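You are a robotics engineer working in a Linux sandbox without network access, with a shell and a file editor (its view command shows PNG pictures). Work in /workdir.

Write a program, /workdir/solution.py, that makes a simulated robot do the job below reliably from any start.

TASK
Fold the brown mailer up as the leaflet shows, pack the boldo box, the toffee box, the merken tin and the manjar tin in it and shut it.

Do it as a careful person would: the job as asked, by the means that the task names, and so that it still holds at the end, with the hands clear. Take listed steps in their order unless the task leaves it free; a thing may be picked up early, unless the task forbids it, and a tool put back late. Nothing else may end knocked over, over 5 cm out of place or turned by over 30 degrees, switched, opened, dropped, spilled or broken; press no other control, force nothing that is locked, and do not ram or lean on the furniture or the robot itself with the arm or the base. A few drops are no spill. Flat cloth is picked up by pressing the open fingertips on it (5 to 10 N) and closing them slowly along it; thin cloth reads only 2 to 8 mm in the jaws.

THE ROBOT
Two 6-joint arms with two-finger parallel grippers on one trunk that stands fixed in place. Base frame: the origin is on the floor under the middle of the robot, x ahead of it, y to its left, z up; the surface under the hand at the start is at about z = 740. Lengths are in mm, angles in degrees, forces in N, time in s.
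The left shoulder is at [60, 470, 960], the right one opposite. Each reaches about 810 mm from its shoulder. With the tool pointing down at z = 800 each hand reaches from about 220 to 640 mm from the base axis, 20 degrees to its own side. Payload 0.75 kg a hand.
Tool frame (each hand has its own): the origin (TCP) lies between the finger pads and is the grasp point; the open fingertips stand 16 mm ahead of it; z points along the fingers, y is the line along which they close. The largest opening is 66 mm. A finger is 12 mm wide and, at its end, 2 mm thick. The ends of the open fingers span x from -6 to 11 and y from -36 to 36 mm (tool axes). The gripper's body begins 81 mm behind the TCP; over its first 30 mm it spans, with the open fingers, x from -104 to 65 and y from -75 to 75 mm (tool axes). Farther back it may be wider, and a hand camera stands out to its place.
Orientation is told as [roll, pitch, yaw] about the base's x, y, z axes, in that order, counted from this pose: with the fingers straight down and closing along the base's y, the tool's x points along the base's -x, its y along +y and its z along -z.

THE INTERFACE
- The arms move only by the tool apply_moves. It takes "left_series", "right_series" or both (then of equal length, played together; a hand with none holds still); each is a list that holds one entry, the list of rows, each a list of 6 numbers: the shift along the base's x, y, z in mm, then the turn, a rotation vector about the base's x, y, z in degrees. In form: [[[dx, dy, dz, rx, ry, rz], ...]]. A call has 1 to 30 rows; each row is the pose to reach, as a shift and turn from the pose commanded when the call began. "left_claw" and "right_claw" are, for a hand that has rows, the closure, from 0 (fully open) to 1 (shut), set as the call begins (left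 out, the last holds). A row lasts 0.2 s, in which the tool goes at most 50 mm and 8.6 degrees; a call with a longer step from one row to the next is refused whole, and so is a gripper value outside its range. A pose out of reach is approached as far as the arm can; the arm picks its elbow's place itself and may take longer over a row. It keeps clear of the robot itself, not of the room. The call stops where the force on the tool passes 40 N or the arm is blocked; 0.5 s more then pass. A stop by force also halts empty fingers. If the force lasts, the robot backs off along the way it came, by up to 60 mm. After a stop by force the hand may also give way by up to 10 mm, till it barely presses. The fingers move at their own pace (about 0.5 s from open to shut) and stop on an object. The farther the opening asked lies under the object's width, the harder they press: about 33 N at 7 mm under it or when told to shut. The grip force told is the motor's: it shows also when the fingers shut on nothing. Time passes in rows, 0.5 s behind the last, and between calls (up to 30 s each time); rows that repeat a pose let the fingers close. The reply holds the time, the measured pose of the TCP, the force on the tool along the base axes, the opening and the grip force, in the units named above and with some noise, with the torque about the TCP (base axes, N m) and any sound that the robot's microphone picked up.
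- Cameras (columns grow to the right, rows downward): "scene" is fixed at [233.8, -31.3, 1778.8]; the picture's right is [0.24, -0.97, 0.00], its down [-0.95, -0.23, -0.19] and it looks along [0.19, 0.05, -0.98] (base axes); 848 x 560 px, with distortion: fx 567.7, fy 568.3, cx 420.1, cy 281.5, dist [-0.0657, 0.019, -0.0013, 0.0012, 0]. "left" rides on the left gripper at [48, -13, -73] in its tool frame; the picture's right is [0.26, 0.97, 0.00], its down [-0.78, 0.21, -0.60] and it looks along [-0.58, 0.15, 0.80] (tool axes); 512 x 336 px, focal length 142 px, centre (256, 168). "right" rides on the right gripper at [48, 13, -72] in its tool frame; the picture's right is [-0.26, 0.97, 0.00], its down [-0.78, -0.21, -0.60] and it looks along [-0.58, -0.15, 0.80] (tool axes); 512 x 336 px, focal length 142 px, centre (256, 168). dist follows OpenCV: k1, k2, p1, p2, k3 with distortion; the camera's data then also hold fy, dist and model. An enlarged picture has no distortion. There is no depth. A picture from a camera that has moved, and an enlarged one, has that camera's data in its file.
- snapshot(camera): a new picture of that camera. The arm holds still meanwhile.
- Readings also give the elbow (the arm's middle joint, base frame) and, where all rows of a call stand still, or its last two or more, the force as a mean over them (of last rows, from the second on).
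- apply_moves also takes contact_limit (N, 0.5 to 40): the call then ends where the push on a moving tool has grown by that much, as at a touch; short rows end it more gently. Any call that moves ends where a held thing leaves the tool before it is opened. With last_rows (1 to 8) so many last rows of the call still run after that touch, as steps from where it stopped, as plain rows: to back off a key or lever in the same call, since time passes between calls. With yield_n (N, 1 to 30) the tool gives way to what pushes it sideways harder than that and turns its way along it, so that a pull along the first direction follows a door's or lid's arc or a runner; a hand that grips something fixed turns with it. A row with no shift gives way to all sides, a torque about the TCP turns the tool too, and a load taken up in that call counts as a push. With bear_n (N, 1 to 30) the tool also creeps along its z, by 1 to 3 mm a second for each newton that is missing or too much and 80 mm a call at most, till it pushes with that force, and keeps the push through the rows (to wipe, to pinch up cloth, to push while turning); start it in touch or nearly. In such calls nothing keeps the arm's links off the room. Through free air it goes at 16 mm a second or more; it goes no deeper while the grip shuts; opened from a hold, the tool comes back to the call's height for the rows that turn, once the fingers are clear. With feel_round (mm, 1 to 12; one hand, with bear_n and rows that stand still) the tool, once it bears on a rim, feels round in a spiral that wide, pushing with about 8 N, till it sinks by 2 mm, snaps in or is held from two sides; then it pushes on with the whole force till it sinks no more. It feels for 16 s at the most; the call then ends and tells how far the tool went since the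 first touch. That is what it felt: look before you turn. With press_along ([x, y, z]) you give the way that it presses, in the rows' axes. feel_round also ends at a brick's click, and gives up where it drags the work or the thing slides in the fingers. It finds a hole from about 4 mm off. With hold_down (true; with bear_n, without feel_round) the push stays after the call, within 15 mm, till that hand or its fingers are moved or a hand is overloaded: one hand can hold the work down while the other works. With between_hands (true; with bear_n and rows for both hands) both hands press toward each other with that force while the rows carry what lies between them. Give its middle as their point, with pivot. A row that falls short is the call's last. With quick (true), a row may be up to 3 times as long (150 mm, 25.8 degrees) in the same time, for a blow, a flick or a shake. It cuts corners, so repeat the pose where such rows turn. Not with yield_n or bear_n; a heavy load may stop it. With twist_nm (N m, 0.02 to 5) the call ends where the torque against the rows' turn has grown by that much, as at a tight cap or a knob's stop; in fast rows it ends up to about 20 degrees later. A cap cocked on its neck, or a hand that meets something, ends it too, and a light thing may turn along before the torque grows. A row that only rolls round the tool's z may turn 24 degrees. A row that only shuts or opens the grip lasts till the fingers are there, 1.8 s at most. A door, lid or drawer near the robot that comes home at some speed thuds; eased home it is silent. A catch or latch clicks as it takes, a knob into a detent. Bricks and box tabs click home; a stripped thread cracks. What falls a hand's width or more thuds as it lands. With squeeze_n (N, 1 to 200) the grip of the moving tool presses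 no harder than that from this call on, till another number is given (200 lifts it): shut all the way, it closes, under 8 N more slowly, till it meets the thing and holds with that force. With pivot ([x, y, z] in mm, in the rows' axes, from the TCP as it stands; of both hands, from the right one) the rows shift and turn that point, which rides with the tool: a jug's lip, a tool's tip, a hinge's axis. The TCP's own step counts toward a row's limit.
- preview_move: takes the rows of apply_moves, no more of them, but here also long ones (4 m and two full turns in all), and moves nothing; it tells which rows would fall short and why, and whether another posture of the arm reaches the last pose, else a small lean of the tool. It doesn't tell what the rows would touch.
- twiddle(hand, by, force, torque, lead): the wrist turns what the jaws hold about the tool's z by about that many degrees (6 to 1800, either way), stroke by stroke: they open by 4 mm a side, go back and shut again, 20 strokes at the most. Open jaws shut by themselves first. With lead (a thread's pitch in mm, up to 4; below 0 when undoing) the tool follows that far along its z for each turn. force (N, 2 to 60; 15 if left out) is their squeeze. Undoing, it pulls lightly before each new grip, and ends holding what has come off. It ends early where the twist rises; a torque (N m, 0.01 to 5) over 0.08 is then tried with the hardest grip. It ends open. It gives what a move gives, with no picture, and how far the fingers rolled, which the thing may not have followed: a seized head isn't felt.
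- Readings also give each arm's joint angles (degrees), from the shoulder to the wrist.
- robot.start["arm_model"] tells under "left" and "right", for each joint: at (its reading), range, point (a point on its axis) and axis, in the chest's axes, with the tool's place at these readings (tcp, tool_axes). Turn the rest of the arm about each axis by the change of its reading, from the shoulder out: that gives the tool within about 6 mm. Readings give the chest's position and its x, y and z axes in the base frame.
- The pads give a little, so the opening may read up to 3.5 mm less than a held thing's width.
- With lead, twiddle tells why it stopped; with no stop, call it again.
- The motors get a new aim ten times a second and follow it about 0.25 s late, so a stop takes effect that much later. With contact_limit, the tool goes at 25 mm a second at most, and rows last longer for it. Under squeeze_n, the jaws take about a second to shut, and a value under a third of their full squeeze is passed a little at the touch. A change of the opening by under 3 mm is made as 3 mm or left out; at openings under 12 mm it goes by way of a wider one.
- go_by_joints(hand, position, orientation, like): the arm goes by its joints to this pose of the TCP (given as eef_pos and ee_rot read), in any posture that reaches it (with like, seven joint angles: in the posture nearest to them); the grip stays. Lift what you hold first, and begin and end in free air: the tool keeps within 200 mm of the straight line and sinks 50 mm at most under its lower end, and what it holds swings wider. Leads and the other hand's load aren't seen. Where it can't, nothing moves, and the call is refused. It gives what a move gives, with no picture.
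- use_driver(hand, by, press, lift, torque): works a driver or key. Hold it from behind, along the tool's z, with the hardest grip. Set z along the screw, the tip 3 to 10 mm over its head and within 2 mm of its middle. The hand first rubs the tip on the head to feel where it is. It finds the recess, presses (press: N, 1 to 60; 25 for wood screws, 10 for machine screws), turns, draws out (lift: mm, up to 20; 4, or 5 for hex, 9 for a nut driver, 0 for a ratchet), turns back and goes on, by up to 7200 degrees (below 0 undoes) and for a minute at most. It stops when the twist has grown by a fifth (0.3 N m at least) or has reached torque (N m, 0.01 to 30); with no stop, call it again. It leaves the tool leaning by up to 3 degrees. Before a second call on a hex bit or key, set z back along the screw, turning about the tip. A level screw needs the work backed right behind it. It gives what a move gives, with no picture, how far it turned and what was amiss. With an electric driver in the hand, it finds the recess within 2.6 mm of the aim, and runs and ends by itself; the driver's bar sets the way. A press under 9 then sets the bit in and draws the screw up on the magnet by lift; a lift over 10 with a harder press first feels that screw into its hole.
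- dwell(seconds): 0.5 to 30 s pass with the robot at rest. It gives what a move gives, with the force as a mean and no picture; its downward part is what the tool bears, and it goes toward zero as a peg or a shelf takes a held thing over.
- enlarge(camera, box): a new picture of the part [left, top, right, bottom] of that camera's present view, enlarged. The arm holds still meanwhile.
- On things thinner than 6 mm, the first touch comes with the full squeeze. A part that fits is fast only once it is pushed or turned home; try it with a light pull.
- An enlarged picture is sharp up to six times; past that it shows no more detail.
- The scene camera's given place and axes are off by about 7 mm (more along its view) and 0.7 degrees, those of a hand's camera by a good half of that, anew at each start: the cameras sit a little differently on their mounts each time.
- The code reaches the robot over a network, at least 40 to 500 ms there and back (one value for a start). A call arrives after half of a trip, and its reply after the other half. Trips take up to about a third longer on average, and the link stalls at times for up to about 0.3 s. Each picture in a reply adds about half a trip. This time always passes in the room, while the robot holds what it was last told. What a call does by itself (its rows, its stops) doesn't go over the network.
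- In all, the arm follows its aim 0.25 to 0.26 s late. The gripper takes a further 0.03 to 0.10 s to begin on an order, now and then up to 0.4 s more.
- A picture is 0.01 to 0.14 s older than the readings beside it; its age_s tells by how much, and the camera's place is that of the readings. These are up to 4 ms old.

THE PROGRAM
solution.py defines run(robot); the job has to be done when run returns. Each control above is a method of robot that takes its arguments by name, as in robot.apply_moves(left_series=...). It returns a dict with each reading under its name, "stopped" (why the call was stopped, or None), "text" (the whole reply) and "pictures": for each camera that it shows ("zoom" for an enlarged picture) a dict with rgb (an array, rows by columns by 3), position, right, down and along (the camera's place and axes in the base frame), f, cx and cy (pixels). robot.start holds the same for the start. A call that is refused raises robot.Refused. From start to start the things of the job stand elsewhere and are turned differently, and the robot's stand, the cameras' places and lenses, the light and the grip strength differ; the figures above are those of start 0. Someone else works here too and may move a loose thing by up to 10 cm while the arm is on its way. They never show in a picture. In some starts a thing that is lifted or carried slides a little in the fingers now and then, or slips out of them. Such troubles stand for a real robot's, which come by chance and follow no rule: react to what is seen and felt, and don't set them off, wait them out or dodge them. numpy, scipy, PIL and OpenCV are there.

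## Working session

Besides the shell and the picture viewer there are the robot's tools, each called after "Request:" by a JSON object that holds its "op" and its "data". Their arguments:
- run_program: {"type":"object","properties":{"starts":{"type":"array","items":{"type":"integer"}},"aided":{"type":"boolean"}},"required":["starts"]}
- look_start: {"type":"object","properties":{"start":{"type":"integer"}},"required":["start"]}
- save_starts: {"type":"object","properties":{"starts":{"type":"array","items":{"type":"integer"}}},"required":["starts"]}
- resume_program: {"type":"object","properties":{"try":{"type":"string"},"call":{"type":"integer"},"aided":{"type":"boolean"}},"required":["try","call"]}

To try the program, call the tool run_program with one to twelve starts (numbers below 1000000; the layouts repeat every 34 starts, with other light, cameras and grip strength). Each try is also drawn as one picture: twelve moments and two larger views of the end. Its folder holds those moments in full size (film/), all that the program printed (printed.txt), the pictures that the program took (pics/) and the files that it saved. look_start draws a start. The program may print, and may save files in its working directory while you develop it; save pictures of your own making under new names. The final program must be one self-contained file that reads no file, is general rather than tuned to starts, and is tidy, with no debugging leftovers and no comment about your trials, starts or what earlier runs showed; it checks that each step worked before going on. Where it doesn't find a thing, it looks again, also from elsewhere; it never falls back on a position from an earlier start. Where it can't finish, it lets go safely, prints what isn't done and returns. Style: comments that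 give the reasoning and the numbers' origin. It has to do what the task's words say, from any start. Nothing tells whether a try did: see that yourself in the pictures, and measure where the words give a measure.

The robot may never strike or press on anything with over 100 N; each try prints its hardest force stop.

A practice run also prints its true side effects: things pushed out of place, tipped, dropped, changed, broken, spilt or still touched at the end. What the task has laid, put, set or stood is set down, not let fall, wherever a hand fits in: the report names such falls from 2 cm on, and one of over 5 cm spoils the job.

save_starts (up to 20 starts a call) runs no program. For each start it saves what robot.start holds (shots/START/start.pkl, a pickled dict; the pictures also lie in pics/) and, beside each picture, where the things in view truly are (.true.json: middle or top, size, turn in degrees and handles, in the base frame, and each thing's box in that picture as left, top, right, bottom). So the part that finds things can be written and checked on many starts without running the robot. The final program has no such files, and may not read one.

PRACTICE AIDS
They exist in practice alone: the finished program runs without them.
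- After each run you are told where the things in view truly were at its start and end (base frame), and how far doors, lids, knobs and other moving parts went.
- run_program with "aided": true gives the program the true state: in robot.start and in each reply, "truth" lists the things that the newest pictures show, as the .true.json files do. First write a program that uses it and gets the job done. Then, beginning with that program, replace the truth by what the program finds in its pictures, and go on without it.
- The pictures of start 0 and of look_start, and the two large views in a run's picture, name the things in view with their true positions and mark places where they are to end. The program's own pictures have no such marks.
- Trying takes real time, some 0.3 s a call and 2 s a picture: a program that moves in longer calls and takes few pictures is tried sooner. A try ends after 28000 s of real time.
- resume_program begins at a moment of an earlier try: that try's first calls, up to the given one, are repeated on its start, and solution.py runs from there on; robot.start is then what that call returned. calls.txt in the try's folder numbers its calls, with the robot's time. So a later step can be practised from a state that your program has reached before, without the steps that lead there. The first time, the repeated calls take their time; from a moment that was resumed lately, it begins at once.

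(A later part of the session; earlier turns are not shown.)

Request:
{"op": "run_program", "data": {"starts": [1020,1021,1025,1029,1033,1034,1036,1037,1040,1041,1042,1046]}}

```text
start 1020: the program ran to its end; ended at 1742 s after 855 calls; force stops 0; side effects: none; picture: runs/103_start1020/film.png
truly, at the start (base frame, mm): brown mailer middle [347.0, 40.0, 741.0], turned -126.0 degrees; boldo box middle [343.0, 378.0, 755.0], turned 150.0 degrees; brown mailer inside top [350.0, 38.0, 743.0], turned -126.0 degrees; toffee box middle [577.0, 122.0, 751.0], turned 4.0 degrees; merken tin middle [473.0, -253.0, 755.0], turned -121.0 degrees; manjar tin middle [618.0, -209.0, 755.0], turned 127.0 degrees; brown mailer front wall middle [277.0, 91.0, 741.0], turned to 0.0 degrees (shut 90.0, open 0.0); brown mailer left front ear middle [352.0, 191.0, 741.0], turned to -0.0 degrees (shut 90.0, open 0.0); brown mailer right back ear middle [341.0, -111.0, 741.0], turned to 0.0 degrees (shut 90.0, open 0.0); brown mailer left outer wall middle [425.0, 147.0, 741.0], turned to -0.0 degrees (shut 90.0, open 0.0); brown mailer right wall top middle [248.0, -94.0, 741.0], turned to 0.0 degrees (shut 90.0, open 0.0); brown mailer right inner wall middle [229.0, -120.0, 741.0], turned to 0.0 degrees (shut 90.0, open 0.0); brown mailer left wall top middle [445.0, 174.0, 741.0], turned to 0.0 degrees (shut 90.0, open 0.0); brown mailer right lid wing middle [417.0, -153.0, 741.0], turned to 0.0 degrees (shut 90.0, open 0.0); brown mailer right outer wall middle [268.0, -67.0, 741.0], turned to -0.0 degrees (shut 90.0, open 0.0); brown mailer left inner wall middle [464.0, 200.0, 741.0], turned to 0.0 degrees (shut 90.0, open 0.0)
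truly, at the end (base frame, mm): brown mailer middle [403.0, -5.0, 741.0], turned -86.0 degrees; boldo box middle [399.0, 12.0, 758.0], turned 4.0 degrees; brown mailer right wall top middle [410.0, -105.0, 801.0], turned to 82.5 degrees (shut 90.0, open 0.0); brown mailer left wall top middle [396.0, 95.0, 801.0], turned to 85.3 degrees (shut 90.0, open 0.0); brown mailer right lid wing middle [410.0, -95.0, 777.0], turned to 92.8 degrees (shut 90.0, open 0.0); brown mailer right outer wall middle [410.0, -108.0, 771.0], turned to 89.6 degrees (shut 90.0, open 0.0); brown mailer right front ear middle [378.0, -107.0, 770.0], turned to 89.5 degrees (shut 90.0, open 0.0); brown mailer right inner wall middle [410.0, -101.0, 772.0], turned to 96.8 degrees (shut 90.0, open 0.0); brown mailer left lid wing middle [397.0, 87.0, 777.0], turned to 90.5 degrees (shut 90.0, open 0.0); brown mailer left outer wall middle [395.0, 99.0, 771.0], turned to 89.5 degrees (shut 90.0, open 0.0); brown mailer left inner wall middle [396.0, 91.0, 772.0], turned to 94.0 degrees (shut 90.0, open 0.0); brown mailer left front ear middle [364.0, 93.0, 770.0], turned to 89.5 degrees (shut 90.0, open 0.0); brown mailer lid middle [403.0, -5.0, 798.0], turned to 91.1 degrees (shut 90.0, open 0.0); brown mailer front wall middle [346.0, -9.0, 771.0], turned to 89.1 degrees (shut 90.0, open 0.0); brown mailer tuck flap middle [349.0, -9.0, 770.0], turned to 88.4 degrees (shut 90.0, open 0.0); brown mailer back wall middle [458.0, -1.0, 771.0], turned to 91.3 degrees (shut 90.0, open 0.0)
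truly, parts that move: brown mailer front wall turns from 90 (shut) to 0 (open) degrees: 0 at the start, 0 to 136.8 on the way, 89.1 at the end; brown mailer left front ear turns from 90 (shut) to 0 (open) degrees: -0 at the start, -0.3 to 131 on the way, 89.5 at the end; brown mailer right back ear turns from 90 (shut) to 0 (open) degrees: 0 at the start, -1.2 to 136.9 on the way, 89.5 at the end; brown mailer left outer wall turns from 90 (shut) to 0 (open) degrees: -0 at the start, -0.9 to 90.1 on the way, 89.5 at the end; brown mailer right wall top turns from 90 (shut) to 0 (open) degrees: 0 at the start, -0.5 to 134.8 on the way, 82.5 at the end; brown mailer right inner wall turns from 90 (shut) to 0 (open) degrees: 0 at the start, -0.1 to 108.4 on the way, 96.8 at the end; brown mailer left wall top turns from 90 (shut) to 0 (open) degrees: 0 at the start, -0.3 to 135.5 on the way, 85.3 at the end; brown mailer right lid wing turns from 90 (shut) to 0 (open) degrees: 0 at the start, 0 to 155.1 on the way, 92.8 at the end
The mailer is folded, packed and shut.

start 1021: the program ran to its end; ended at 1878 s after 849 calls; force stops 0; side effects: none; picture: runs/103_start1021/film.png
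truly, at the start (base frame, mm): brown mailer middle [333.0, -65.0, 741.0], turned -81.0 degrees; boldo box middle [368.0, 284.0, 755.0], turned -32.0 degrees; brown mailer inside top [337.0, -65.0, 743.0], turned -81.0 degrees; toffee box middle [501.0, 174.0, 751.0], turned -113.0 degrees; merken tin middle [282.0, -374.0, 755.0], turned 11.0 degrees; manjar tin middle [609.0, -241.0, 755.0], turned -136.0 degrees; brown mailer right outer wall middle [354.0, -197.0, 741.0], turned to -0.0 degrees (shut 90.0, open 0.0); brown mailer right front ear middle [269.0, -202.0, 741.0], turned to -0.0 degrees (shut 90.0, open 0.0); brown mailer right wall top middle [360.0, -229.0, 741.0], turned to 0.0 degrees (shut 90.0, open 0.0); brown mailer front wall middle [248.0, -79.0, 741.0], turned to 0.0 degrees (shut 90.0, open 0.0); brown mailer right inner wall middle [365.0, -261.0, 741.0], turned to 0.0 degrees (shut 90.0, open 0.0); brown mailer right back ear middle [436.0, -175.0, 741.0], turned to 0.0 degrees (shut 90.0, open 0.0); brown mailer back wall middle [418.0, -51.0, 741.0], turned to -0.0 degrees (shut 90.0, open 0.0); brown mailer left wall top middle [306.0, 98.0, 741.0], turned to 0.0 degrees (shut 90.0, open 0.0); brown mailer left inner wall middle [300.0, 130.0, 741.0], turned to 0.0 degrees (shut 90.0, open 0.0); brown mailer left outer wall middle [311.0, 66.0, 741.0], turned to -0.0 degrees (shut 90.0, open 0.0)
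truly, at the end (base frame, mm): brown mailer middle [396.0, -16.0, 741.0], turned -83.0 degrees; boldo box middle [393.0, 3.0, 758.0], turned -174.0 degrees; brown mailer right wall top middle [409.0, -115.0, 801.0], turned to 82.7 degrees (shut 90.0, open 0.0); brown mailer left wall top middle [383.0, 84.0, 801.0], turned to 83.8 degrees (shut 90.0, open 0.0); brown mailer right lid wing middle [408.0, -106.0, 777.0], turned to 93.5 degrees (shut 90.0, open 0.0); brown mailer right front ear middle [377.0, -119.0, 770.0], turned to 89.5 degrees (shut 90.0, open 0.0); brown mailer right outer wall middle [409.0, -118.0, 771.0], turned to 89.6 degrees (shut 90.0, open 0.0); brown mailer right inner wall middle [408.0, -111.0, 772.0], turned to 96.6 degrees (shut 90.0, open 0.0); brown mailer left outer wall middle [383.0, 87.0, 771.0], turned to 89.6 degrees (shut 90.0, open 0.0); brown mailer left lid wing middle [385.0, 76.0, 777.0], turned to 90.1 degrees (shut 90.0, open 0.0); brown mailer left inner wall middle [384.0, 80.0, 772.0], turned to 95.4 degrees (shut 90.0, open 0.0); brown mailer left front ear middle [352.0, 80.0, 770.0], turned to 89.5 degrees (shut 90.0, open 0.0); brown mailer lid middle [396.0, -16.0, 798.0], turned to 91.1 degrees (shut 90.0, open 0.0); brown mailer front wall middle [340.0, -23.0, 771.0], turned to 89.1 degrees (shut 90.0, open 0.0); brown mailer tuck flap middle [343.0, -23.0, 770.0], turned to 88.5 degrees (shut 90.0, open 0.0); brown mailer back wall middle [451.0, -9.0, 771.0], turned to 91.3 degrees (shut 90.0, open 0.0)
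truly, parts that move: brown mailer right outer wall turns from 90 (shut) to 0 (open) degrees: -0 at the start, -0.1 to 90.4 on the way, 89.6 at the end; brown mailer right front ear turns from 90 (shut) to 0 (open) degrees: -0 at the start, -1.3 to 131 on the way, 89.5 at the end; brown mailer right wall top turns from 90 (shut) to 0 (open) degrees: 0 at the start, -0.3 to 135.5 on the way, 82.7 at the end; brown mailer front wall turns from 90 (shut) to 0 (open) degrees: 0 at the start, 0 to 136.9 on the way, 89.1 at the end; brown mailer right inner wall turns from 90 (shut) to 0 (open) degrees: 0 at the start, -0.1 to 108.5 on the way, 96.6 at the end; brown mailer right back ear turns from 90 (shut) to 0 (open) degrees: 0 at the start, -1.2 to 134 on the way, 89.5 at the end; brown mailer back wall turns from 90 (shut) to 0 (open) degrees: -0 at the start, -0 to 137.3 on the way, 91.3 at the end; brown mailer left wall top turns from 90 (shut) to 0 (open) degrees: 0 at the start, -0.3 to 136.2 on the way, 83.8 at the end
The mailer is folded, packed and shut.

start 1025: the program ran to its end; ended at 1857 s after 911 calls; force stops 1, the hardest at 40 N; side effects: none; picture: runs/103_start1025/film.png
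truly, at the start (base frame, mm): brown mailer middle [282.0, 135.0, 741.0], turned -108.0 degrees; boldo box middle [504.0, 330.0, 755.0], turned 119.0 degrees; brown mailer inside top [285.0, 133.0, 743.0], turned -108.0 degrees; toffee box middle [590.0, 232.0, 751.0], turned 79.0 degrees; merken tin middle [277.0, -277.0, 755.0], turned 27.0 degrees; manjar tin middle [466.0, -241.0, 755.0], turned -31.0 degrees; brown mailer right wall top middle [230.0, -23.0, 741.0], turned to 0.0 degrees (shut 90.0, open 0.0); brown mailer right back ear middle [323.0, -10.0, 741.0], turned to 0.0 degrees (shut 90.0, open 0.0); brown mailer right inner wall middle [220.0, -54.0, 741.0], turned to 0.0 degrees (shut 90.0, open 0.0); brown mailer right outer wall middle [240.0, 8.0, 741.0], turned to -0.0 degrees (shut 90.0, open 0.0); brown mailer right lid wing middle [409.0, -26.0, 741.0], turned to 0.0 degrees (shut 90.0, open 0.0); brown mailer right front ear middle [162.0, 42.0, 741.0], turned to -0.0 degrees (shut 90.0, open 0.0); brown mailer left back ear middle [401.0, 227.0, 741.0], turned to 0.0 degrees (shut 90.0, open 0.0); brown mailer left outer wall middle [323.0, 261.0, 741.0], turned to -0.0 degrees (shut 90.0, open 0.0); brown mailer back wall middle [363.0, 108.0, 741.0], turned to -0.0 degrees (shut 90.0, open 0.0); brown mailer left wall top middle [333.0, 292.0, 741.0], turned to 0.0 degrees (shut 90.0, open 0.0)
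truly, at the end (base frame, mm): brown mailer middle [400.0, -3.0, 741.0], turned -84.0 degrees; boldo box middle [399.0, 15.0, 758.0], turned 3.0 degrees; brown mailer left wall top middle [390.0, 97.0, 801.0], turned to 84.3 degrees (shut 90.0, open 0.0); brown mailer right wall top middle [411.0, -102.0, 801.0], turned to 81.1 degrees (shut 90.0, open 0.0); brown mailer right front ear middle [379.0, -105.0, 770.0], turned to 89.5 degrees (shut 90.0, open 0.0); brown mailer right lid wing middle [410.0, -93.0, 776.0], turned to 91.3 degrees (shut 90.0, open 0.0); brown mailer left lid wing middle [391.0, 88.0, 777.0], turned to 91.7 degrees (shut 90.0, open 0.0); brown mailer left outer wall middle [389.0, 100.0, 771.0], turned to 89.6 degrees (shut 90.0, open 0.0); brown mailer right outer wall middle [411.0, -105.0, 771.0], turned to 89.6 degrees (shut 90.0, open 0.0); brown mailer right inner wall middle [410.0, -98.0, 773.0], turned to 98.1 degrees (shut 90.0, open 0.0); brown mailer left inner wall middle [390.0, 93.0, 772.0], turned to 95.0 degrees (shut 90.0, open 0.0); brown mailer left front ear middle [358.0, 94.0, 770.0], turned to 89.5 degrees (shut 90.0, open 0.0); brown mailer lid middle [400.0, -2.0, 798.0], turned to 91.1 degrees (shut 90.0, open 0.0); brown mailer front wall middle [343.0, -8.0, 771.0], turned to 89.1 degrees (shut 90.0, open 0.0); brown mailer tuck flap middle [346.0, -8.0, 770.0], turned to 88.4 degrees (shut 90.0, open 0.0); brown mailer back wall middle [456.0, 3.0, 771.0], turned to 91.3 degrees (shut 90.0, open 0.0)
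truly, parts that move: brown mailer right wall top turns from 90 (shut) to 0 (open) degrees: 0 at the start, -0.4 to 132.3 on the way, 81.1 at the end; brown mailer right back ear turns from 90 (shut) to 0 (open) degrees: 0 at the start, -1.2 to 139.4 on the way, 89.5 at the end; brown mailer right inner wall turns from 90 (shut) to 0 (open) degrees: 0 at the start, -0.6 to 107.2 on the way, 98.1 at the end; brown mailer right outer wall turns from 90 (shut) to 0 (open) degrees: -0 at the start, -0.1 to 89.9 on the way, 89.6 at the end; brown mailer right lid wing turns from 90 (shut) to 0 (open) degrees: 0 at the start, 0 to 152.6 on the way, 91.3 at the end; brown mailer right front ear turns from 90 (shut) to 0 (open) degrees: -0 at the start, -1.2 to 133.5 on the way, 89.5 at the end; brown mailer left back ear turns from 90 (shut) to 0 (open) degrees: 0 at the start, -1.6 to 134.4 on the way, 89.5 at the end; brown mailer left outer wall turns from 90 (shut) to 0 (open) degrees: -0 at the start, -0.7 to 90 on the way, 89.6 at the end
moving the mailer: the move was stopped: stopped in row 4 (left hand): the force on the tool passed its limit at 40 N (the readings are from after the stop); the commanded pose is now the measured one; looking again
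The mailer is folded, packed and shut.

start 1029: the program ran to its end; ended at 1842 s after 922 calls; force stops 0; side effects: none; picture: runs/103_start1029/film.png
truly, at the start (base frame, mm): brown mailer middle [271.0, 31.0, 741.0], turned -80.0 degrees; boldo box middle [298.0, 351.0, 755.0], turned 125.0 degrees; brown mailer inside top [274.0, 32.0, 743.0], turned -80.0 degrees; toffee box middle [465.0, 261.0, 751.0], turned -12.0 degrees; merken tin middle [411.0, -192.0, 755.0], turned -80.0 degrees; manjar tin middle [486.0, -163.0, 755.0], turned -6.0 degrees; brown mailer left back ear middle [332.0, 169.0, 741.0], turned to 0.0 degrees (shut 90.0, open 0.0); brown mailer left lid wing middle [419.0, 174.0, 741.0], turned to 0.0 degrees (shut 90.0, open 0.0); brown mailer right back ear middle [376.0, -76.0, 741.0], turned to 0.0 degrees (shut 90.0, open 0.0); brown mailer right outer wall middle [294.0, -99.0, 741.0], turned to -0.0 degrees (shut 90.0, open 0.0); brown mailer right wall top middle [300.0, -132.0, 741.0], turned to 0.0 degrees (shut 90.0, open 0.0); brown mailer right inner wall middle [306.0, -164.0, 741.0], turned to 0.0 degrees (shut 90.0, open 0.0); brown mailer left outer wall middle [247.0, 162.0, 741.0], turned to -0.0 degrees (shut 90.0, open 0.0); brown mailer left wall top middle [241.0, 195.0, 741.0], turned to 0.0 degrees (shut 90.0, open 0.0); brown mailer left inner wall middle [235.0, 226.0, 741.0], turned to 0.0 degrees (shut 90.0, open 0.0); brown mailer back wall middle [355.0, 47.0, 741.0], turned to -0.0 degrees (shut 90.0, open 0.0)
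truly, at the end (base frame, mm): brown mailer middle [403.0, -6.0, 741.0], turned -86.0 degrees; boldo box middle [402.0, 9.0, 758.0], turned 6.0 degrees; brown mailer right wall top middle [411.0, -106.0, 801.0], turned to 80.9 degrees (shut 90.0, open 0.0); brown mailer left wall top middle [395.0, 94.0, 801.0], turned to 84.0 degrees (shut 90.0, open 0.0); brown mailer right lid wing middle [410.0, -97.0, 777.0], turned to 91.9 degrees (shut 90.0, open 0.0); brown mailer right outer wall middle [411.0, -109.0, 771.0], turned to 89.6 degrees (shut 90.0, open 0.0); brown mailer right front ear middle [379.0, -108.0, 770.0], turned to 89.5 degrees (shut 90.0, open 0.0); brown mailer right inner wall middle [410.0, -102.0, 773.0], turned to 98.3 degrees (shut 90.0, open 0.0); brown mailer left lid wing middle [396.0, 86.0, 777.0], turned to 89.6 degrees (shut 90.0, open 0.0); brown mailer left outer wall middle [395.0, 97.0, 771.0], turned to 89.6 degrees (shut 90.0, open 0.0); brown mailer left inner wall middle [396.0, 90.0, 772.0], turned to 95.3 degrees (shut 90.0, open 0.0); brown mailer left front ear middle [363.0, 91.0, 770.0], turned to 89.5 degrees (shut 90.0, open 0.0); brown mailer lid middle [403.0, -6.0, 798.0], turned to 91.1 degrees (shut 90.0, open 0.0); brown mailer front wall middle [346.0, -10.0, 771.0], turned to 89.1 degrees (shut 90.0, open 0.0); brown mailer tuck flap middle [349.0, -10.0, 770.0], turned to 88.4 degrees (shut 90.0, open 0.0); brown mailer back wall middle [459.0, -2.0, 771.0], turned to 91.3 degrees (shut 90.0, open 0.0)
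truly, parts that move: brown mailer left back ear turns from 90 (shut) to 0 (open) degrees: 0 at the start, -1 to 136.3 on the way, 89.5 at the end; brown mailer left lid wing turns from 90 (shut) to 0 (open) degrees: 0 at the start, 0 to 150 on the way, 89.6 at the end; brown mailer right back ear turns from 90 (shut) to 0 (open) degrees: 0 at the start, -1.2 to 132.9 on the way, 89.5 at the end; brown mailer right outer wall turns from 90 (shut) to 0 (open) degrees: -0 at the start, -0 to 89.9 on the way, 89.6 at the end; brown mailer right wall top turns from 90 (shut) to 0 (open) degrees: 0 at the start, -0.3 to 136.7 on the way, 80.9 at the end; brown mailer right inner wall turns from 90 (shut) to 0 (open) degrees: 0 at the start, 0 to 107 on the way, 98.3 at the end; brown mailer left outer wall turns from 90 (shut) to 0 (open) degrees: -0 at the start, -0.4 to 90.4 on the way, 89.6 at the end; brown mailer left wall top turns from 90 (shut) to 0 (open) degrees: 0 at the start, -0.3 to 122.4 on the way, 84 at the end
raising the front wall: the wall stayed flat; looking again
raising the front wall: the wall stayed flat; looking again
The mailer is folded, packed and shut.

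start 1033: the program ran to its end; ended at 1829 s after 838 calls; force stops 0; side effects: none; picture: runs/103_start1033/film.png
truly, at the start (base frame, mm): brown mailer middle [327.0, 55.0, 741.0], turned -103.0 degrees; boldo box middle [488.0, 275.0, 755.0], turned 49.0 degrees; brown mailer inside top [331.0, 54.0, 743.0], turned -103.0 degrees; toffee box middle [586.0, 220.0, 751.0], turned -172.0 degrees; merken tin middle [309.0, -247.0, 755.0], turned -25.0 degrees; manjar tin middle [425.0, -197.0, 755.0], turned 1.0 degrees; brown mailer left wall top middle [365.0, 217.0, 741.0], turned to 0.0 degrees (shut 90.0, open 0.0); brown mailer left outer wall middle [358.0, 185.0, 741.0], turned to -0.0 degrees (shut 90.0, open 0.0); brown mailer left inner wall middle [373.0, 248.0, 741.0], turned to 0.0 degrees (shut 90.0, open 0.0); brown mailer left front ear middle [273.0, 196.0, 741.0], turned to -0.0 degrees (shut 90.0, open 0.0); brown mailer left back ear middle [438.0, 158.0, 741.0], turned to 0.0 degrees (shut 90.0, open 0.0); brown mailer front wall middle [244.0, 75.0, 741.0], turned to 0.0 degrees (shut 90.0, open 0.0); brown mailer left lid wing middle [520.0, 127.0, 741.0], turned to 0.0 degrees (shut 90.0, open 0.0); brown mailer back wall middle [411.0, 36.0, 741.0], turned to -0.0 degrees (shut 90.0, open 0.0); brown mailer right wall top middle [289.0, -106.0, 741.0], turned to 0.0 degrees (shut 90.0, open 0.0); brown mailer right outer wall middle [297.0, -74.0, 741.0], turned to -0.0 degrees (shut 90.0, open 0.0)
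truly, at the end (base frame, mm): brown mailer middle [391.0, 4.0, 741.0], turned -86.0 degrees; boldo box middle [391.0, 19.0, 758.0], turned 4.0 degrees; brown mailer left wall top middle [385.0, 104.0, 801.0], turned to 85.2 degrees (shut 90.0, open 0.0); brown mailer right wall top middle [398.0, -96.0, 801.0], turned to 81.3 degrees (shut 90.0, open 0.0); brown mailer left lid wing middle [386.0, 96.0, 777.0], turned to 89.0 degrees (shut 90.0, open 0.0); brown mailer left outer wall middle [385.0, 107.0, 771.0], turned to 89.5 degrees (shut 90.0, open 0.0); brown mailer left inner wall middle [385.0, 100.0, 772.0], turned to 94.1 degrees (shut 90.0, open 0.0); brown mailer left front ear middle [353.0, 101.0, 770.0], turned to 89.5 degrees (shut 90.0, open 0.0); brown mailer right lid wing middle [398.0, -88.0, 776.0], turned to 91.4 degrees (shut 90.0, open 0.0); brown mailer right outer wall middle [398.0, -100.0, 771.0], turned to 89.6 degrees (shut 90.0, open 0.0); brown mailer right front ear middle [366.0, -98.0, 770.0], turned to 89.5 degrees (shut 90.0, open 0.0); brown mailer right inner wall middle [398.0, -93.0, 773.0], turned to 98.0 degrees (shut 90.0, open 0.0); brown mailer lid middle [392.0, 4.0, 798.0], turned to 91.1 degrees (shut 90.0, open 0.0); brown mailer back wall middle [447.0, 7.0, 771.0], turned to 91.3 degrees (shut 90.0, open 0.0); brown mailer front wall middle [334.0, 0.0, 771.0], turned to 89.1 degrees (shut 90.0, open 0.0); brown mailer tuck flap middle [337.0, 0.0, 770.0], turned to 88.5 degrees (shut 90.0, open 0.0)
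truly, parts that move: brown mailer left wall top turns from 90 (shut) to 0 (open) degrees: 0 at the start, -0.3 to 136.1 on the way, 85.2 at the end; brown mailer left outer wall turns from 90 (shut) to 0 (open) degrees: -0 at the start, -0.7 to 90 on the way, 89.5 at the end; brown mailer left inner wall turns from 90 (shut) to 0 (open) degrees: 0 at the start, -0.3 to 109 on the way, 94.1 at the end; brown mailer left front ear turns from 90 (shut) to 0 (open) degrees: -0 at the start, -0.5 to 131.2 on the way, 89.5 at the end; brown mailer left back ear turns from 90 (shut) to 0 (open) degrees: 0 at the start, -1.4 to 134.6 on the way, 89.5 at the end; brown mailer front wall turns from 90 (shut) to 0 (open) degrees: 0 at the start, 0 to 137 on the way, 89.1 at the end; brown mailer left lid wing turns from 90 (shut) to 0 (open) degrees: 0 at the start, 0 to 144.8 on the way, 89 at the end; brown mailer back wall turns from 90 (shut) to 0 (open) degrees: -0 at the start, -0 to 137 on the way, 91.3 at the end
The mailer is folded, packed and shut.

start 1034: the program ran to its end; ended at 1878 s after 838 calls; force stops 0; side effects: none; picture: runs/103_start1034/film.png
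truly, at the start (base frame, mm): brown mailer middle [333.0, 18.0, 741.0], turned -104.0 degrees; boldo box middle [326.0, 416.0, 755.0], turned 42.0 degrees; brown mailer inside top [337.0, 17.0, 743.0], turned -104.0 degrees; toffee box middle [390.0, 308.0, 751.0], turned 103.0 degrees; merken tin middle [424.0, -280.0, 755.0], turned 101.0 degrees; manjar tin middle [530.0, -279.0, 755.0], turned 155.0 degrees; brown mailer right back ear middle [384.0, -124.0, 741.0], turned to 0.0 degrees (shut 90.0, open 0.0); brown mailer right lid wing middle [471.0, -135.0, 741.0], turned to 0.0 degrees (shut 90.0, open 0.0); brown mailer right outer wall middle [300.0, -111.0, 741.0], turned to -0.0 degrees (shut 90.0, open 0.0); brown mailer right wall top middle [292.0, -143.0, 741.0], turned to 0.0 degrees (shut 90.0, open 0.0); brown mailer back wall middle [416.0, -4.0, 741.0], turned to -0.0 degrees (shut 90.0, open 0.0); brown mailer right inner wall middle [284.0, -174.0, 741.0], turned to 0.0 degrees (shut 90.0, open 0.0); brown mailer lid middle [498.0, -25.0, 741.0], turned to -0.0 degrees (shut 90.0, open 0.0); brown mailer left front ear middle [282.0, 160.0, 741.0], turned to -0.0 degrees (shut 90.0, open 0.0); brown mailer left outer wall middle [366.0, 146.0, 741.0], turned to -0.0 degrees (shut 90.0, open 0.0); brown mailer left wall top middle [374.0, 178.0, 741.0], turned to 0.0 degrees (shut 90.0, open 0.0)
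truly, at the end (base frame, mm): brown mailer middle [390.0, 4.0, 741.0], turned -82.0 degrees; boldo box middle [391.0, 23.0, 758.0], turned 4.0 degrees; brown mailer left wall top middle [376.0, 103.0, 801.0], turned to 85.1 degrees (shut 90.0, open 0.0); brown mailer right wall top middle [405.0, -95.0, 801.0], turned to 83.7 degrees (shut 90.0, open 0.0); brown mailer left lid wing middle [378.0, 94.0, 777.0], turned to 92.6 degrees (shut 90.0, open 0.0); brown mailer left outer wall middle [376.0, 107.0, 771.0], turned to 89.5 degrees (shut 90.0, open 0.0); brown mailer left inner wall middle [377.0, 99.0, 772.0], turned to 94.2 degrees (shut 90.0, open 0.0); brown mailer right front ear middle [373.0, -100.0, 770.0], turned to 89.5 degrees (shut 90.0, open 0.0); brown mailer right lid wing middle [404.0, -87.0, 776.0], turned to 89.1 degrees (shut 90.0, open 0.0); brown mailer right outer wall middle [405.0, -98.0, 771.0], turned to 89.6 degrees (shut 90.0, open 0.0); brown mailer left front ear middle [345.0, 99.0, 770.0], turned to 89.5 degrees (shut 90.0, open 0.0); brown mailer right inner wall middle [404.0, -91.0, 772.0], turned to 95.5 degrees (shut 90.0, open 0.0); brown mailer lid middle [391.0, 4.0, 798.0], turned to 91.1 degrees (shut 90.0, open 0.0); brown mailer front wall middle [334.0, -4.0, 771.0], turned to 89.1 degrees (shut 90.0, open 0.0); brown mailer back wall middle [446.0, 12.0, 771.0], turned to 91.3 degrees (shut 90.0, open 0.0); brown mailer tuck flap middle [337.0, -4.0, 770.0], turned to 88.4 degrees (shut 90.0, open 0.0)
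truly, parts that move: brown mailer right back ear turns from 90 (shut) to 0 (open) degrees: 0 at the start, -1.2 to 135.3 on the way, 89.5 at the end; brown mailer right lid wing turns from 90 (shut) to 0 (open) degrees: 0 at the start, 0 to 149.2 on the way, 89.1 at the end; brown mailer right outer wall turns from 90 (shut) to 0 (open) degrees: -0 at the start, -0 to 90 on the way, 89.6 at the end; brown mailer right wall top turns from 90 (shut) to 0 (open) degrees: 0 at the start, -0.5 to 135.8 on the way, 83.7 at the end; brown mailer back wall turns from 90 (shut) to 0 (open) degrees: -0 at the start, -0 to 137.1 on the way, 91.3 at the end; brown mailer right inner wall turns from 90 (shut) to 0 (open) degrees: 0 at the start, 0 to 108.3 on the way, 95.5 at the end; brown mailer lid turns from 90 (shut) to 0 (open) degrees: -0 at the start, -0.8 to 91.1 on the way, 91.1 at the end; brown mailer left front ear turns from 90 (shut) to 0 (open) degrees: -0 at the start, -0.4 to 134.2 on the way, 89.5 at the end
The mailer is folded, packed and shut.

start 1036: the program ran to its end; ended at 1721 s after 823 calls; force stops 0; side effects: none; picture: runs/103_start1036/film.png
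truly, at the start (base frame, mm): brown mailer middle [326.0, 84.0, 741.0], turned -108.0 degrees; boldo box middle [416.0, 470.0, 755.0], turned 89.0 degrees; brown mailer inside top [330.0, 83.0, 743.0], turned -108.0 degrees; toffee box middle [502.0, 244.0, 751.0], turned 147.0 degrees; merken tin middle [403.0, -215.0, 755.0], turned 154.0 degrees; manjar tin middle [573.0, -220.0, 755.0], turned -86.0 degrees; brown mailer left inner wall middle [386.0, 273.0, 741.0], turned to 0.0 degrees (shut 90.0, open 0.0); brown mailer left wall top middle [377.0, 242.0, 741.0], turned to 0.0 degrees (shut 90.0, open 0.0); brown mailer left outer wall middle [367.0, 211.0, 741.0], turned to -0.0 degrees (shut 90.0, open 0.0); brown mailer left back ear middle [445.0, 177.0, 741.0], turned to 0.0 degrees (shut 90.0, open 0.0); brown mailer right outer wall middle [286.0, -43.0, 741.0], turned to -0.0 degrees (shut 90.0, open 0.0); brown mailer right wall top middle [276.0, -74.0, 741.0], turned to 0.0 degrees (shut 90.0, open 0.0); brown mailer right inner wall middle [266.0, -105.0, 741.0], turned to 0.0 degrees (shut 90.0, open 0.0); brown mailer left front ear middle [283.0, 228.0, 741.0], turned to -0.0 degrees (shut 90.0, open 0.0); brown mailer left lid wing middle [524.0, 140.0, 741.0], turned to 0.0 degrees (shut 90.0, open 0.0); brown mailer right back ear middle [369.0, -61.0, 741.0], turned to 0.0 degrees (shut 90.0, open 0.0)
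truly, at the end (base frame, mm): brown mailer middle [402.0, -10.0, 741.0], turned -86.0 degrees; boldo box middle [402.0, 7.0, 758.0], turned 6.0 degrees; brown mailer right wall top middle [408.0, -110.0, 801.0], turned to 81.8 degrees (shut 90.0, open 0.0); brown mailer left wall top middle [395.0, 90.0, 801.0], turned to 82.4 degrees (shut 90.0, open 0.0); brown mailer right lid wing middle [408.0, -100.0, 777.0], turned to 94.5 degrees (shut 90.0, open 0.0); brown mailer right outer wall middle [408.0, -114.0, 771.0], turned to 89.6 degrees (shut 90.0, open 0.0); brown mailer right front ear middle [376.0, -112.0, 770.0], turned to 89.5 degrees (shut 90.0, open 0.0); brown mailer right inner wall middle [408.0, -107.0, 772.0], turned to 97.4 degrees (shut 90.0, open 0.0); brown mailer left lid wing middle [396.0, 82.0, 777.0], turned to 89.0 degrees (shut 90.0, open 0.0); brown mailer left outer wall middle [395.0, 93.0, 771.0], turned to 89.6 degrees (shut 90.0, open 0.0); brown mailer left inner wall middle [396.0, 86.0, 772.0], turned to 96.9 degrees (shut 90.0, open 0.0); brown mailer left front ear middle [363.0, 88.0, 770.0], turned to 89.5 degrees (shut 90.0, open 0.0); brown mailer lid middle [402.0, -10.0, 798.0], turned to 91.1 degrees (shut 90.0, open 0.0); brown mailer front wall middle [345.0, -14.0, 771.0], turned to 89.1 degrees (shut 90.0, open 0.0); brown mailer tuck flap middle [348.0, -14.0, 770.0], turned to 88.4 degrees (shut 90.0, open 0.0); brown mailer back wall middle [457.0, -7.0, 771.0], turned to 91.3 degrees (shut 90.0, open 0.0)
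truly, parts that move: brown mailer left inner wall turns from 90 (shut) to 0 (open) degrees: 0 at the start, 0 to 109 on the way, 96.9 at the end; brown mailer left wall top turns from 90 (shut) to 0 (open) degrees: 0 at the start, -0.4 to 133.6 on the way, 82.4 at the end; brown mailer left outer wall turns from 90 (shut) to 0 (open) degrees: -0 at the start, -0.4 to 90.2 on the way, 89.6 at the end; brown mailer left back ear turns from 90 (shut) to 0 (open) degrees: 0 at the start, -1.3 to 136.1 on the way, 89.5 at the end; brown mailer right outer wall turns from 90 (shut) to 0 (open) degrees: -0 at the start, -0 to 89.9 on the way, 89.6 at the end; brown mailer right wall top turns from 90 (shut) to 0 (open) degrees: 0 at the start, -0.2 to 133 on the way, 81.8 at the end; brown mailer right inner wall turns from 90 (shut) to 0 (open) degrees: 0 at the start, -0.1 to 107.3 on the way, 97.4 at the end; brown mailer left front ear turns from 90 (shut) to 0 (open) degrees: -0 at the start, -1.1 to 132 on the way, 89.5 at the end
The mailer is folded, packed and shut.

start 1037: the program ran to its end; ended at 1744 s after 839 calls; force stops 0; side effects: none; picture: runs/103_start1037/film.png
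truly, at the start (base frame, mm): brown mailer middle [323.0, 120.0, 741.0], turned -112.0 degrees; boldo box middle [545.0, 337.0, 755.0], turned 161.0 degrees; brown mailer inside top [327.0, 118.0, 743.0], turned -112.0 degrees; toffee box middle [393.0, 392.0, 751.0], turned -172.0 degrees; merken tin middle [335.0, -331.0, 755.0], turned 109.0 degrees; manjar tin middle [310.0, -199.0, 755.0], turned 62.0 degrees; brown mailer left inner wall middle [396.0, 304.0, 741.0], turned to 0.0 degrees (shut 90.0, open 0.0); brown mailer left wall top middle [384.0, 274.0, 741.0], turned to 0.0 degrees (shut 90.0, open 0.0); brown mailer left outer wall middle [372.0, 243.0, 741.0], turned to -0.0 degrees (shut 90.0, open 0.0); brown mailer right back ear middle [356.0, -28.0, 741.0], turned to 0.0 degrees (shut 90.0, open 0.0); brown mailer left back ear middle [448.0, 204.0, 741.0], turned to 0.0 degrees (shut 90.0, open 0.0); brown mailer right outer wall middle [274.0, -4.0, 741.0], turned to -0.0 degrees (shut 90.0, open 0.0); brown mailer right wall top middle [262.0, -35.0, 741.0], turned to 0.0 degrees (shut 90.0, open 0.0); brown mailer right lid wing middle [440.0, -49.0, 741.0], turned to 0.0 degrees (shut 90.0, open 0.0); brown mailer right inner wall middle [250.0, -65.0, 741.0], turned to 0.0 degrees (shut 90.0, open 0.0); brown mailer left front ear middle [291.0, 267.0, 741.0], turned to -0.0 degrees (shut 90.0, open 0.0)
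truly, at the end (base frame, mm): brown mailer middle [410.0, 8.0, 741.0], turned -86.0 degrees; boldo box middle [410.0, 22.0, 758.0], turned 5.0 degrees; brown mailer left wall top middle [402.0, 108.0, 801.0], turned to 84.0 degrees (shut 90.0, open 0.0); brown mailer right wall top middle [418.0, -92.0, 801.0], turned to 82.4 degrees (shut 90.0, open 0.0); brown mailer left lid wing middle [403.0, 99.0, 777.0], turned to 90.2 degrees (shut 90.0, open 0.0); brown mailer left outer wall middle [402.0, 111.0, 771.0], turned to 89.6 degrees (shut 90.0, open 0.0); brown mailer left inner wall middle [403.0, 104.0, 772.0], turned to 95.3 degrees (shut 90.0, open 0.0); brown mailer left front ear middle [371.0, 105.0, 770.0], turned to 89.5 degrees (shut 90.0, open 0.0); brown mailer right front ear middle [386.0, -95.0, 770.0], turned to 89.5 degrees (shut 90.0, open 0.0); brown mailer right outer wall middle [418.0, -96.0, 771.0], turned to 89.6 degrees (shut 90.0, open 0.0); brown mailer right lid wing middle [417.0, -83.0, 777.0], turned to 93.6 degrees (shut 90.0, open 0.0); brown mailer right inner wall middle [417.0, -89.0, 772.0], turned to 96.9 degrees (shut 90.0, open 0.0); brown mailer lid middle [410.0, 8.0, 798.0], turned to 91.1 degrees (shut 90.0, open 0.0); brown mailer front wall middle [353.0, 3.0, 771.0], turned to 89.1 degrees (shut 90.0, open 0.0); brown mailer tuck flap middle [356.0, 4.0, 770.0], turned to 88.4 degrees (shut 90.0, open 0.0); brown mailer back wall middle [466.0, 12.0, 771.0], turned to 91.3 degrees (shut 90.0, open 0.0)
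truly, parts that move: brown mailer left inner wall turns from 90 (shut) to 0 (open) degrees: 0 at the start, 0 to 103.3 on the way, 95.3 at the end; brown mailer left wall top turns from 90 (shut) to 0 (open) degrees: 0 at the start, -0.2 to 133.2 on the way, 84 at the end; brown mailer left outer wall turns from 90 (shut) to 0 (open) degrees: -0 at the start, -0.5 to 90.3 on the way, 89.6 at the end; brown mailer right back ear turns from 90 (shut) to 0 (open) degrees: 0 at the start, -1.2 to 136.2 on the way, 89.5 at the end; brown mailer left back ear turns from 90 (shut) to 0 (open) degrees: 0 at the start, -1.1 to 135.1 on the way, 89.5 at the end; brown mailer right outer wall turns from 90 (shut) to 0 (open) degrees: -0 at the start, -0.1 to 89.9 on the way, 89.6 at the end; brown mailer right wall top turns from 90 (shut) to 0 (open) degrees: 0 at the start, -0.3 to 137.5 on the way, 82.4 at the end; brown mailer right lid wing turns from 90 (shut) to 0 (open) degrees: 0 at the start, 0 to 156.3 on the way, 93.6 at the end
The mailer is folded, packed and shut.

start 1040: the program ran to its end; ended at 1663 s after 816 calls; force stops 0; side effects: none; picture: runs/103_start1040/film.png
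truly, at the start (base frame, mm): brown mailer middle [313.0, 2.0, 741.0], turned -90.0 degrees; boldo box middle [413.0, 261.0, 755.0], turned -174.0 degrees; brown mailer inside top [317.0, 2.0, 743.0], turned -90.0 degrees; toffee box middle [558.0, 157.0, 751.0], turned 59.0 degrees; merken tin middle [308.0, -301.0, 755.0], turned -153.0 degrees; manjar tin middle [527.0, -396.0, 755.0], turned -165.0 degrees; brown mailer left back ear middle [397.0, 128.0, 741.0], turned to 0.0 degrees (shut 90.0, open 0.0); brown mailer right back ear middle [398.0, -122.0, 741.0], turned to 0.0 degrees (shut 90.0, open 0.0); brown mailer left lid wing middle [483.0, 117.0, 741.0], turned to 0.0 degrees (shut 90.0, open 0.0); brown mailer left outer wall middle [312.0, 135.0, 741.0], turned to -0.0 degrees (shut 90.0, open 0.0); brown mailer back wall middle [399.0, 3.0, 741.0], turned to -0.0 degrees (shut 90.0, open 0.0); brown mailer right inner wall middle [314.0, -196.0, 741.0], turned to 0.0 degrees (shut 90.0, open 0.0); brown mailer left wall top middle [312.0, 168.0, 741.0], turned to 0.0 degrees (shut 90.0, open 0.0); brown mailer right wall top middle [314.0, -164.0, 741.0], turned to 0.0 degrees (shut 90.0, open 0.0); brown mailer right lid wing middle [485.0, -111.0, 741.0], turned to 0.0 degrees (shut 90.0, open 0.0); brown mailer right outer wall middle [313.0, -131.0, 741.0], turned to -0.0 degrees (shut 90.0, open 0.0)
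truly, at the end (base frame, mm): brown mailer middle [399.0, 5.0, 741.0], turned -85.0 degrees; boldo box middle [400.0, 26.0, 758.0], turned -174.0 degrees; brown mailer left wall top middle [391.0, 105.0, 801.0], turned to 83.4 degrees (shut 90.0, open 0.0); brown mailer right wall top middle [406.0, -95.0, 801.0], turned to 81.6 degrees (shut 90.0, open 0.0); brown mailer left lid wing middle [392.0, 97.0, 777.0], turned to 89.3 degrees (shut 90.0, open 0.0); brown mailer left outer wall middle [390.0, 108.0, 771.0], turned to 89.6 degrees (shut 90.0, open 0.0); brown mailer left inner wall middle [391.0, 101.0, 772.0], turned to 95.8 degrees (shut 90.0, open 0.0); brown mailer right lid wing middle [406.0, -87.0, 776.0], turned to 89.0 degrees (shut 90.0, open 0.0); brown mailer right outer wall middle [407.0, -98.0, 771.0], turned to 89.6 degrees (shut 90.0, open 0.0); brown mailer right front ear middle [375.0, -97.0, 770.0], turned to 89.5 degrees (shut 90.0, open 0.0); brown mailer left front ear middle [359.0, 103.0, 770.0], turned to 89.5 degrees (shut 90.0, open 0.0); brown mailer right inner wall middle [406.0, -91.0, 772.0], turned to 97.6 degrees (shut 90.0, open 0.0); brown mailer lid middle [399.0, 5.0, 798.0], turned to 91.1 degrees (shut 90.0, open 0.0); brown mailer front wall middle [342.0, 1.0, 771.0], turned to 89.1 degrees (shut 90.0, open 0.0); brown mailer back wall middle [454.0, 10.0, 771.0], turned to 91.3 degrees (shut 90.0, open 0.0); brown mailer tuck flap middle [345.0, 1.0, 770.0], turned to 88.5 degrees (shut 90.0, open 0.0)
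truly, parts that move: brown mailer left back ear turns from 90 (shut) to 0 (open) degrees: 0 at the start, -1.4 to 136.4 on the way, 89.5 at the end; brown mailer right back ear turns from 90 (shut) to 0 (open) degrees: 0 at the start, -1.2 to 138.5 on the way, 89.5 at the end; brown mailer left lid wing turns from 90 (shut) to 0 (open) degrees: 0 at the start, 0 to 149.5 on the way, 89.3 at the end; brown mailer left outer wall turns from 90 (shut) to 0 (open) degrees: -0 at the start, -0.7 to 90.3 on the way, 89.6 at the end; brown mailer back wall turns from 90 (shut) to 0 (open) degrees: -0 at the start, -0 to 137.2 on the way, 91.3 at the end; brown mailer right inner wall turns from 90 (shut) to 0 (open) degrees: 0 at the start, 0 to 110.2 on the way, 97.6 at the end; brown mailer left wall top turns from 90 (shut) to 0 (open) degrees: 0 at the start, -0.4 to 134.5 on the way, 83.4 at the end; brown mailer right wall top turns from 90 (shut) to 0 (open) degrees: 0 at the start, -0.4 to 135.7 on the way, 81.6 at the end
The mailer is folded, packed and shut.

start 1041: the program ran to its end; ended at 1721 s after 855 calls; force stops 0; side effects: none; picture: runs/103_start1041/film.png
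truly, at the start (base frame, mm): brown mailer middle [313.0, 46.0, 741.0], turned -64.0 degrees; boldo box middle [422.0, 344.0, 755.0], turned 102.0 degrees; brown mailer inside top [317.0, 48.0, 743.0], turned -64.0 degrees; toffee box middle [598.0, 285.0, 751.0], turned 72.0 degrees; merken tin middle [279.0, -195.0, 755.0], turned -168.0 degrees; manjar tin middle [440.0, -180.0, 755.0], turned 162.0 degrees; brown mailer left lid wing middle [416.0, 224.0, 741.0], turned to 0.0 degrees (shut 90.0, open 0.0); brown mailer left back ear middle [334.0, 196.0, 741.0], turned to 0.0 degrees (shut 90.0, open 0.0); brown mailer lid middle [466.0, 122.0, 741.0], turned to -0.0 degrees (shut 90.0, open 0.0); brown mailer back wall middle [391.0, 84.0, 741.0], turned to -0.0 degrees (shut 90.0, open 0.0); brown mailer tuck flap middle [538.0, 158.0, 741.0], turned to -0.0 degrees (shut 90.0, open 0.0); brown mailer left outer wall middle [254.0, 165.0, 741.0], turned to -0.0 degrees (shut 90.0, open 0.0); brown mailer left wall top middle [240.0, 195.0, 741.0], turned to 0.0 degrees (shut 90.0, open 0.0); brown mailer left inner wall middle [225.0, 224.0, 741.0], turned to 0.0 degrees (shut 90.0, open 0.0); brown mailer right front ear middle [293.0, -103.0, 741.0], turned to -0.0 degrees (shut 90.0, open 0.0); brown mailer front wall middle [236.0, 8.0, 741.0], turned to 0.0 degrees (shut 90.0, open 0.0)
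truly, at the end (base frame, mm): brown mailer middle [396.0, -12.0, 741.0], turned -86.0 degrees; boldo box middle [396.0, 5.0, 758.0], turned 7.0 degrees; brown mailer right wall top middle [404.0, -112.0, 801.0], turned to 82.5 degrees (shut 90.0, open 0.0); brown mailer left wall top middle [389.0, 88.0, 801.0], turned to 83.7 degrees (shut 90.0, open 0.0); brown mailer right lid wing middle [403.0, -103.0, 776.0], turned to 91.0 degrees (shut 90.0, open 0.0); brown mailer right outer wall middle [404.0, -115.0, 771.0], turned to 89.6 degrees (shut 90.0, open 0.0); brown mailer right front ear middle [372.0, -114.0, 770.0], turned to 89.5 degrees (shut 90.0, open 0.0); brown mailer right inner wall middle [403.0, -108.0, 772.0], turned to 96.7 degrees (shut 90.0, open 0.0); brown mailer left outer wall middle [389.0, 92.0, 771.0], turned to 89.6 degrees (shut 90.0, open 0.0); brown mailer left lid wing middle [390.0, 79.0, 777.0], turned to 92.2 degrees (shut 90.0, open 0.0); brown mailer left inner wall middle [389.0, 84.0, 772.0], turned to 95.5 degrees (shut 90.0, open 0.0); brown mailer left front ear middle [357.0, 86.0, 770.0], turned to 89.5 degrees (shut 90.0, open 0.0); brown mailer lid middle [397.0, -12.0, 798.0], turned to 91.1 degrees (shut 90.0, open 0.0); brown mailer front wall middle [339.0, -16.0, 771.0], turned to 89.1 degrees (shut 90.0, open 0.0); brown mailer tuck flap middle [342.0, -16.0, 770.0], turned to 88.4 degrees (shut 90.0, open 0.0); brown mailer back wall middle [452.0, -8.0, 771.0], turned to 91.3 degrees (shut 90.0, open 0.0)
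truly, parts that move: brown mailer left lid wing turns from 90 (shut) to 0 (open) degrees: 0 at the start, 0 to 154.2 on the way, 92.2 at the end; brown mailer left back ear turns from 90 (shut) to 0 (open) degrees: 0 at the start, -1.3 to 137.4 on the way, 89.5 at the end; brown mailer lid turns from 90 (shut) to 0 (open) degrees: -0 at the start, -0.8 to 91.1 on the way, 91.1 at the end; brown mailer back wall turns from 90 (shut) to 0 (open) degrees: -0 at the start, -0 to 137.2 on the way, 91.3 at the end; brown mailer tuck flap turns from 90 (shut) to 0 (open) degrees: -0 at the start, -0 to 119.2 on the way, 88.4 at the end; brown mailer left outer wall turns from 90 (shut) to 0 (open) degrees: -0 at the start, -0.5 to 90.4 on the way, 89.6 at the end; brown mailer left wall top turns from 90 (shut) to 0 (open) degrees: 0 at the start, -0.2 to 119.5 on the way, 83.7 at the end; brown mailer left inner wall turns from 90 (shut) to 0 (open) degrees: 0 at the start, -0.4 to 106.7 on the way, 95.5 at the end
The mailer is folded, packed and shut.

start 1042: the program ran to its end; ended at 2059 s after 899 calls; force stops 0; side effects: none; picture: runs/103_start1042/film.png
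truly, at the start (base frame, mm): brown mailer middle [362.0, 36.0, 741.0], turned -72.0 degrees; boldo box middle [689.0, 359.0, 755.0], turned -14.0 degrees; brown mailer inside top [366.0, 38.0, 743.0], turned -72.0 degrees; toffee box middle [518.0, 340.0, 751.0], turned 32.0 degrees; merken tin middle [613.0, -115.0, 755.0], turned 81.0 degrees; manjar tin middle [405.0, -236.0, 755.0], turned -35.0 degrees; brown mailer right front ear middle [320.0, -108.0, 741.0], turned to -0.0 degrees (shut 90.0, open 0.0); brown mailer right outer wall middle [403.0, -90.0, 741.0], turned to -0.0 degrees (shut 90.0, open 0.0); brown mailer right wall top middle [413.0, -122.0, 741.0], turned to 0.0 degrees (shut 90.0, open 0.0); brown mailer right inner wall middle [423.0, -152.0, 741.0], turned to 0.0 degrees (shut 90.0, open 0.0); brown mailer front wall middle [281.0, 10.0, 741.0], turned to 0.0 degrees (shut 90.0, open 0.0); brown mailer right back ear middle [481.0, -57.0, 741.0], turned to 0.0 degrees (shut 90.0, open 0.0); brown mailer left outer wall middle [322.0, 163.0, 741.0], turned to -0.0 degrees (shut 90.0, open 0.0); brown mailer left wall top middle [312.0, 194.0, 741.0], turned to 0.0 degrees (shut 90.0, open 0.0); brown mailer back wall middle [444.0, 63.0, 741.0], turned to -0.0 degrees (shut 90.0, open 0.0); brown mailer left inner wall middle [302.0, 225.0, 741.0], turned to 0.0 degrees (shut 90.0, open 0.0)
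truly, at the end (base frame, mm): brown mailer middle [390.0, 0.0, 741.0], turned -85.0 degrees; boldo box middle [387.0, 15.0, 758.0], turned -176.0 degrees; brown mailer right wall top middle [399.0, -100.0, 801.0], turned to 81.1 degrees (shut 90.0, open 0.0); brown mailer left wall top middle [381.0, 100.0, 801.0], turned to 86.5 degrees (shut 90.0, open 0.0); brown mailer right lid wing middle [399.0, -90.0, 777.0], turned to 93.6 degrees (shut 90.0, open 0.0); brown mailer right outer wall middle [399.0, -103.0, 771.0], turned to 89.6 degrees (shut 90.0, open 0.0); brown mailer right front ear middle [367.0, -103.0, 770.0], turned to 89.5 degrees (shut 90.0, open 0.0); brown mailer right inner wall middle [399.0, -96.0, 773.0], turned to 98.2 degrees (shut 90.0, open 0.0); brown mailer left lid wing middle [382.0, 91.0, 777.0], turned to 93.1 degrees (shut 90.0, open 0.0); brown mailer left outer wall middle [380.0, 103.0, 771.0], turned to 89.5 degrees (shut 90.0, open 0.0); brown mailer left inner wall middle [381.0, 96.0, 772.0], turned to 92.8 degrees (shut 90.0, open 0.0); brown mailer left front ear middle [349.0, 97.0, 770.0], turned to 89.5 degrees (shut 90.0, open 0.0); brown mailer lid middle [390.0, 0.0, 798.0], turned to 91.1 degrees (shut 90.0, open 0.0); brown mailer front wall middle [333.0, -5.0, 771.0], turned to 89.1 degrees (shut 90.0, open 0.0); brown mailer tuck flap middle [336.0, -5.0, 770.0], turned to 88.5 degrees (shut 90.0, open 0.0); brown mailer back wall middle [446.0, 5.0, 771.0], turned to 91.3 degrees (shut 90.0, open 0.0)
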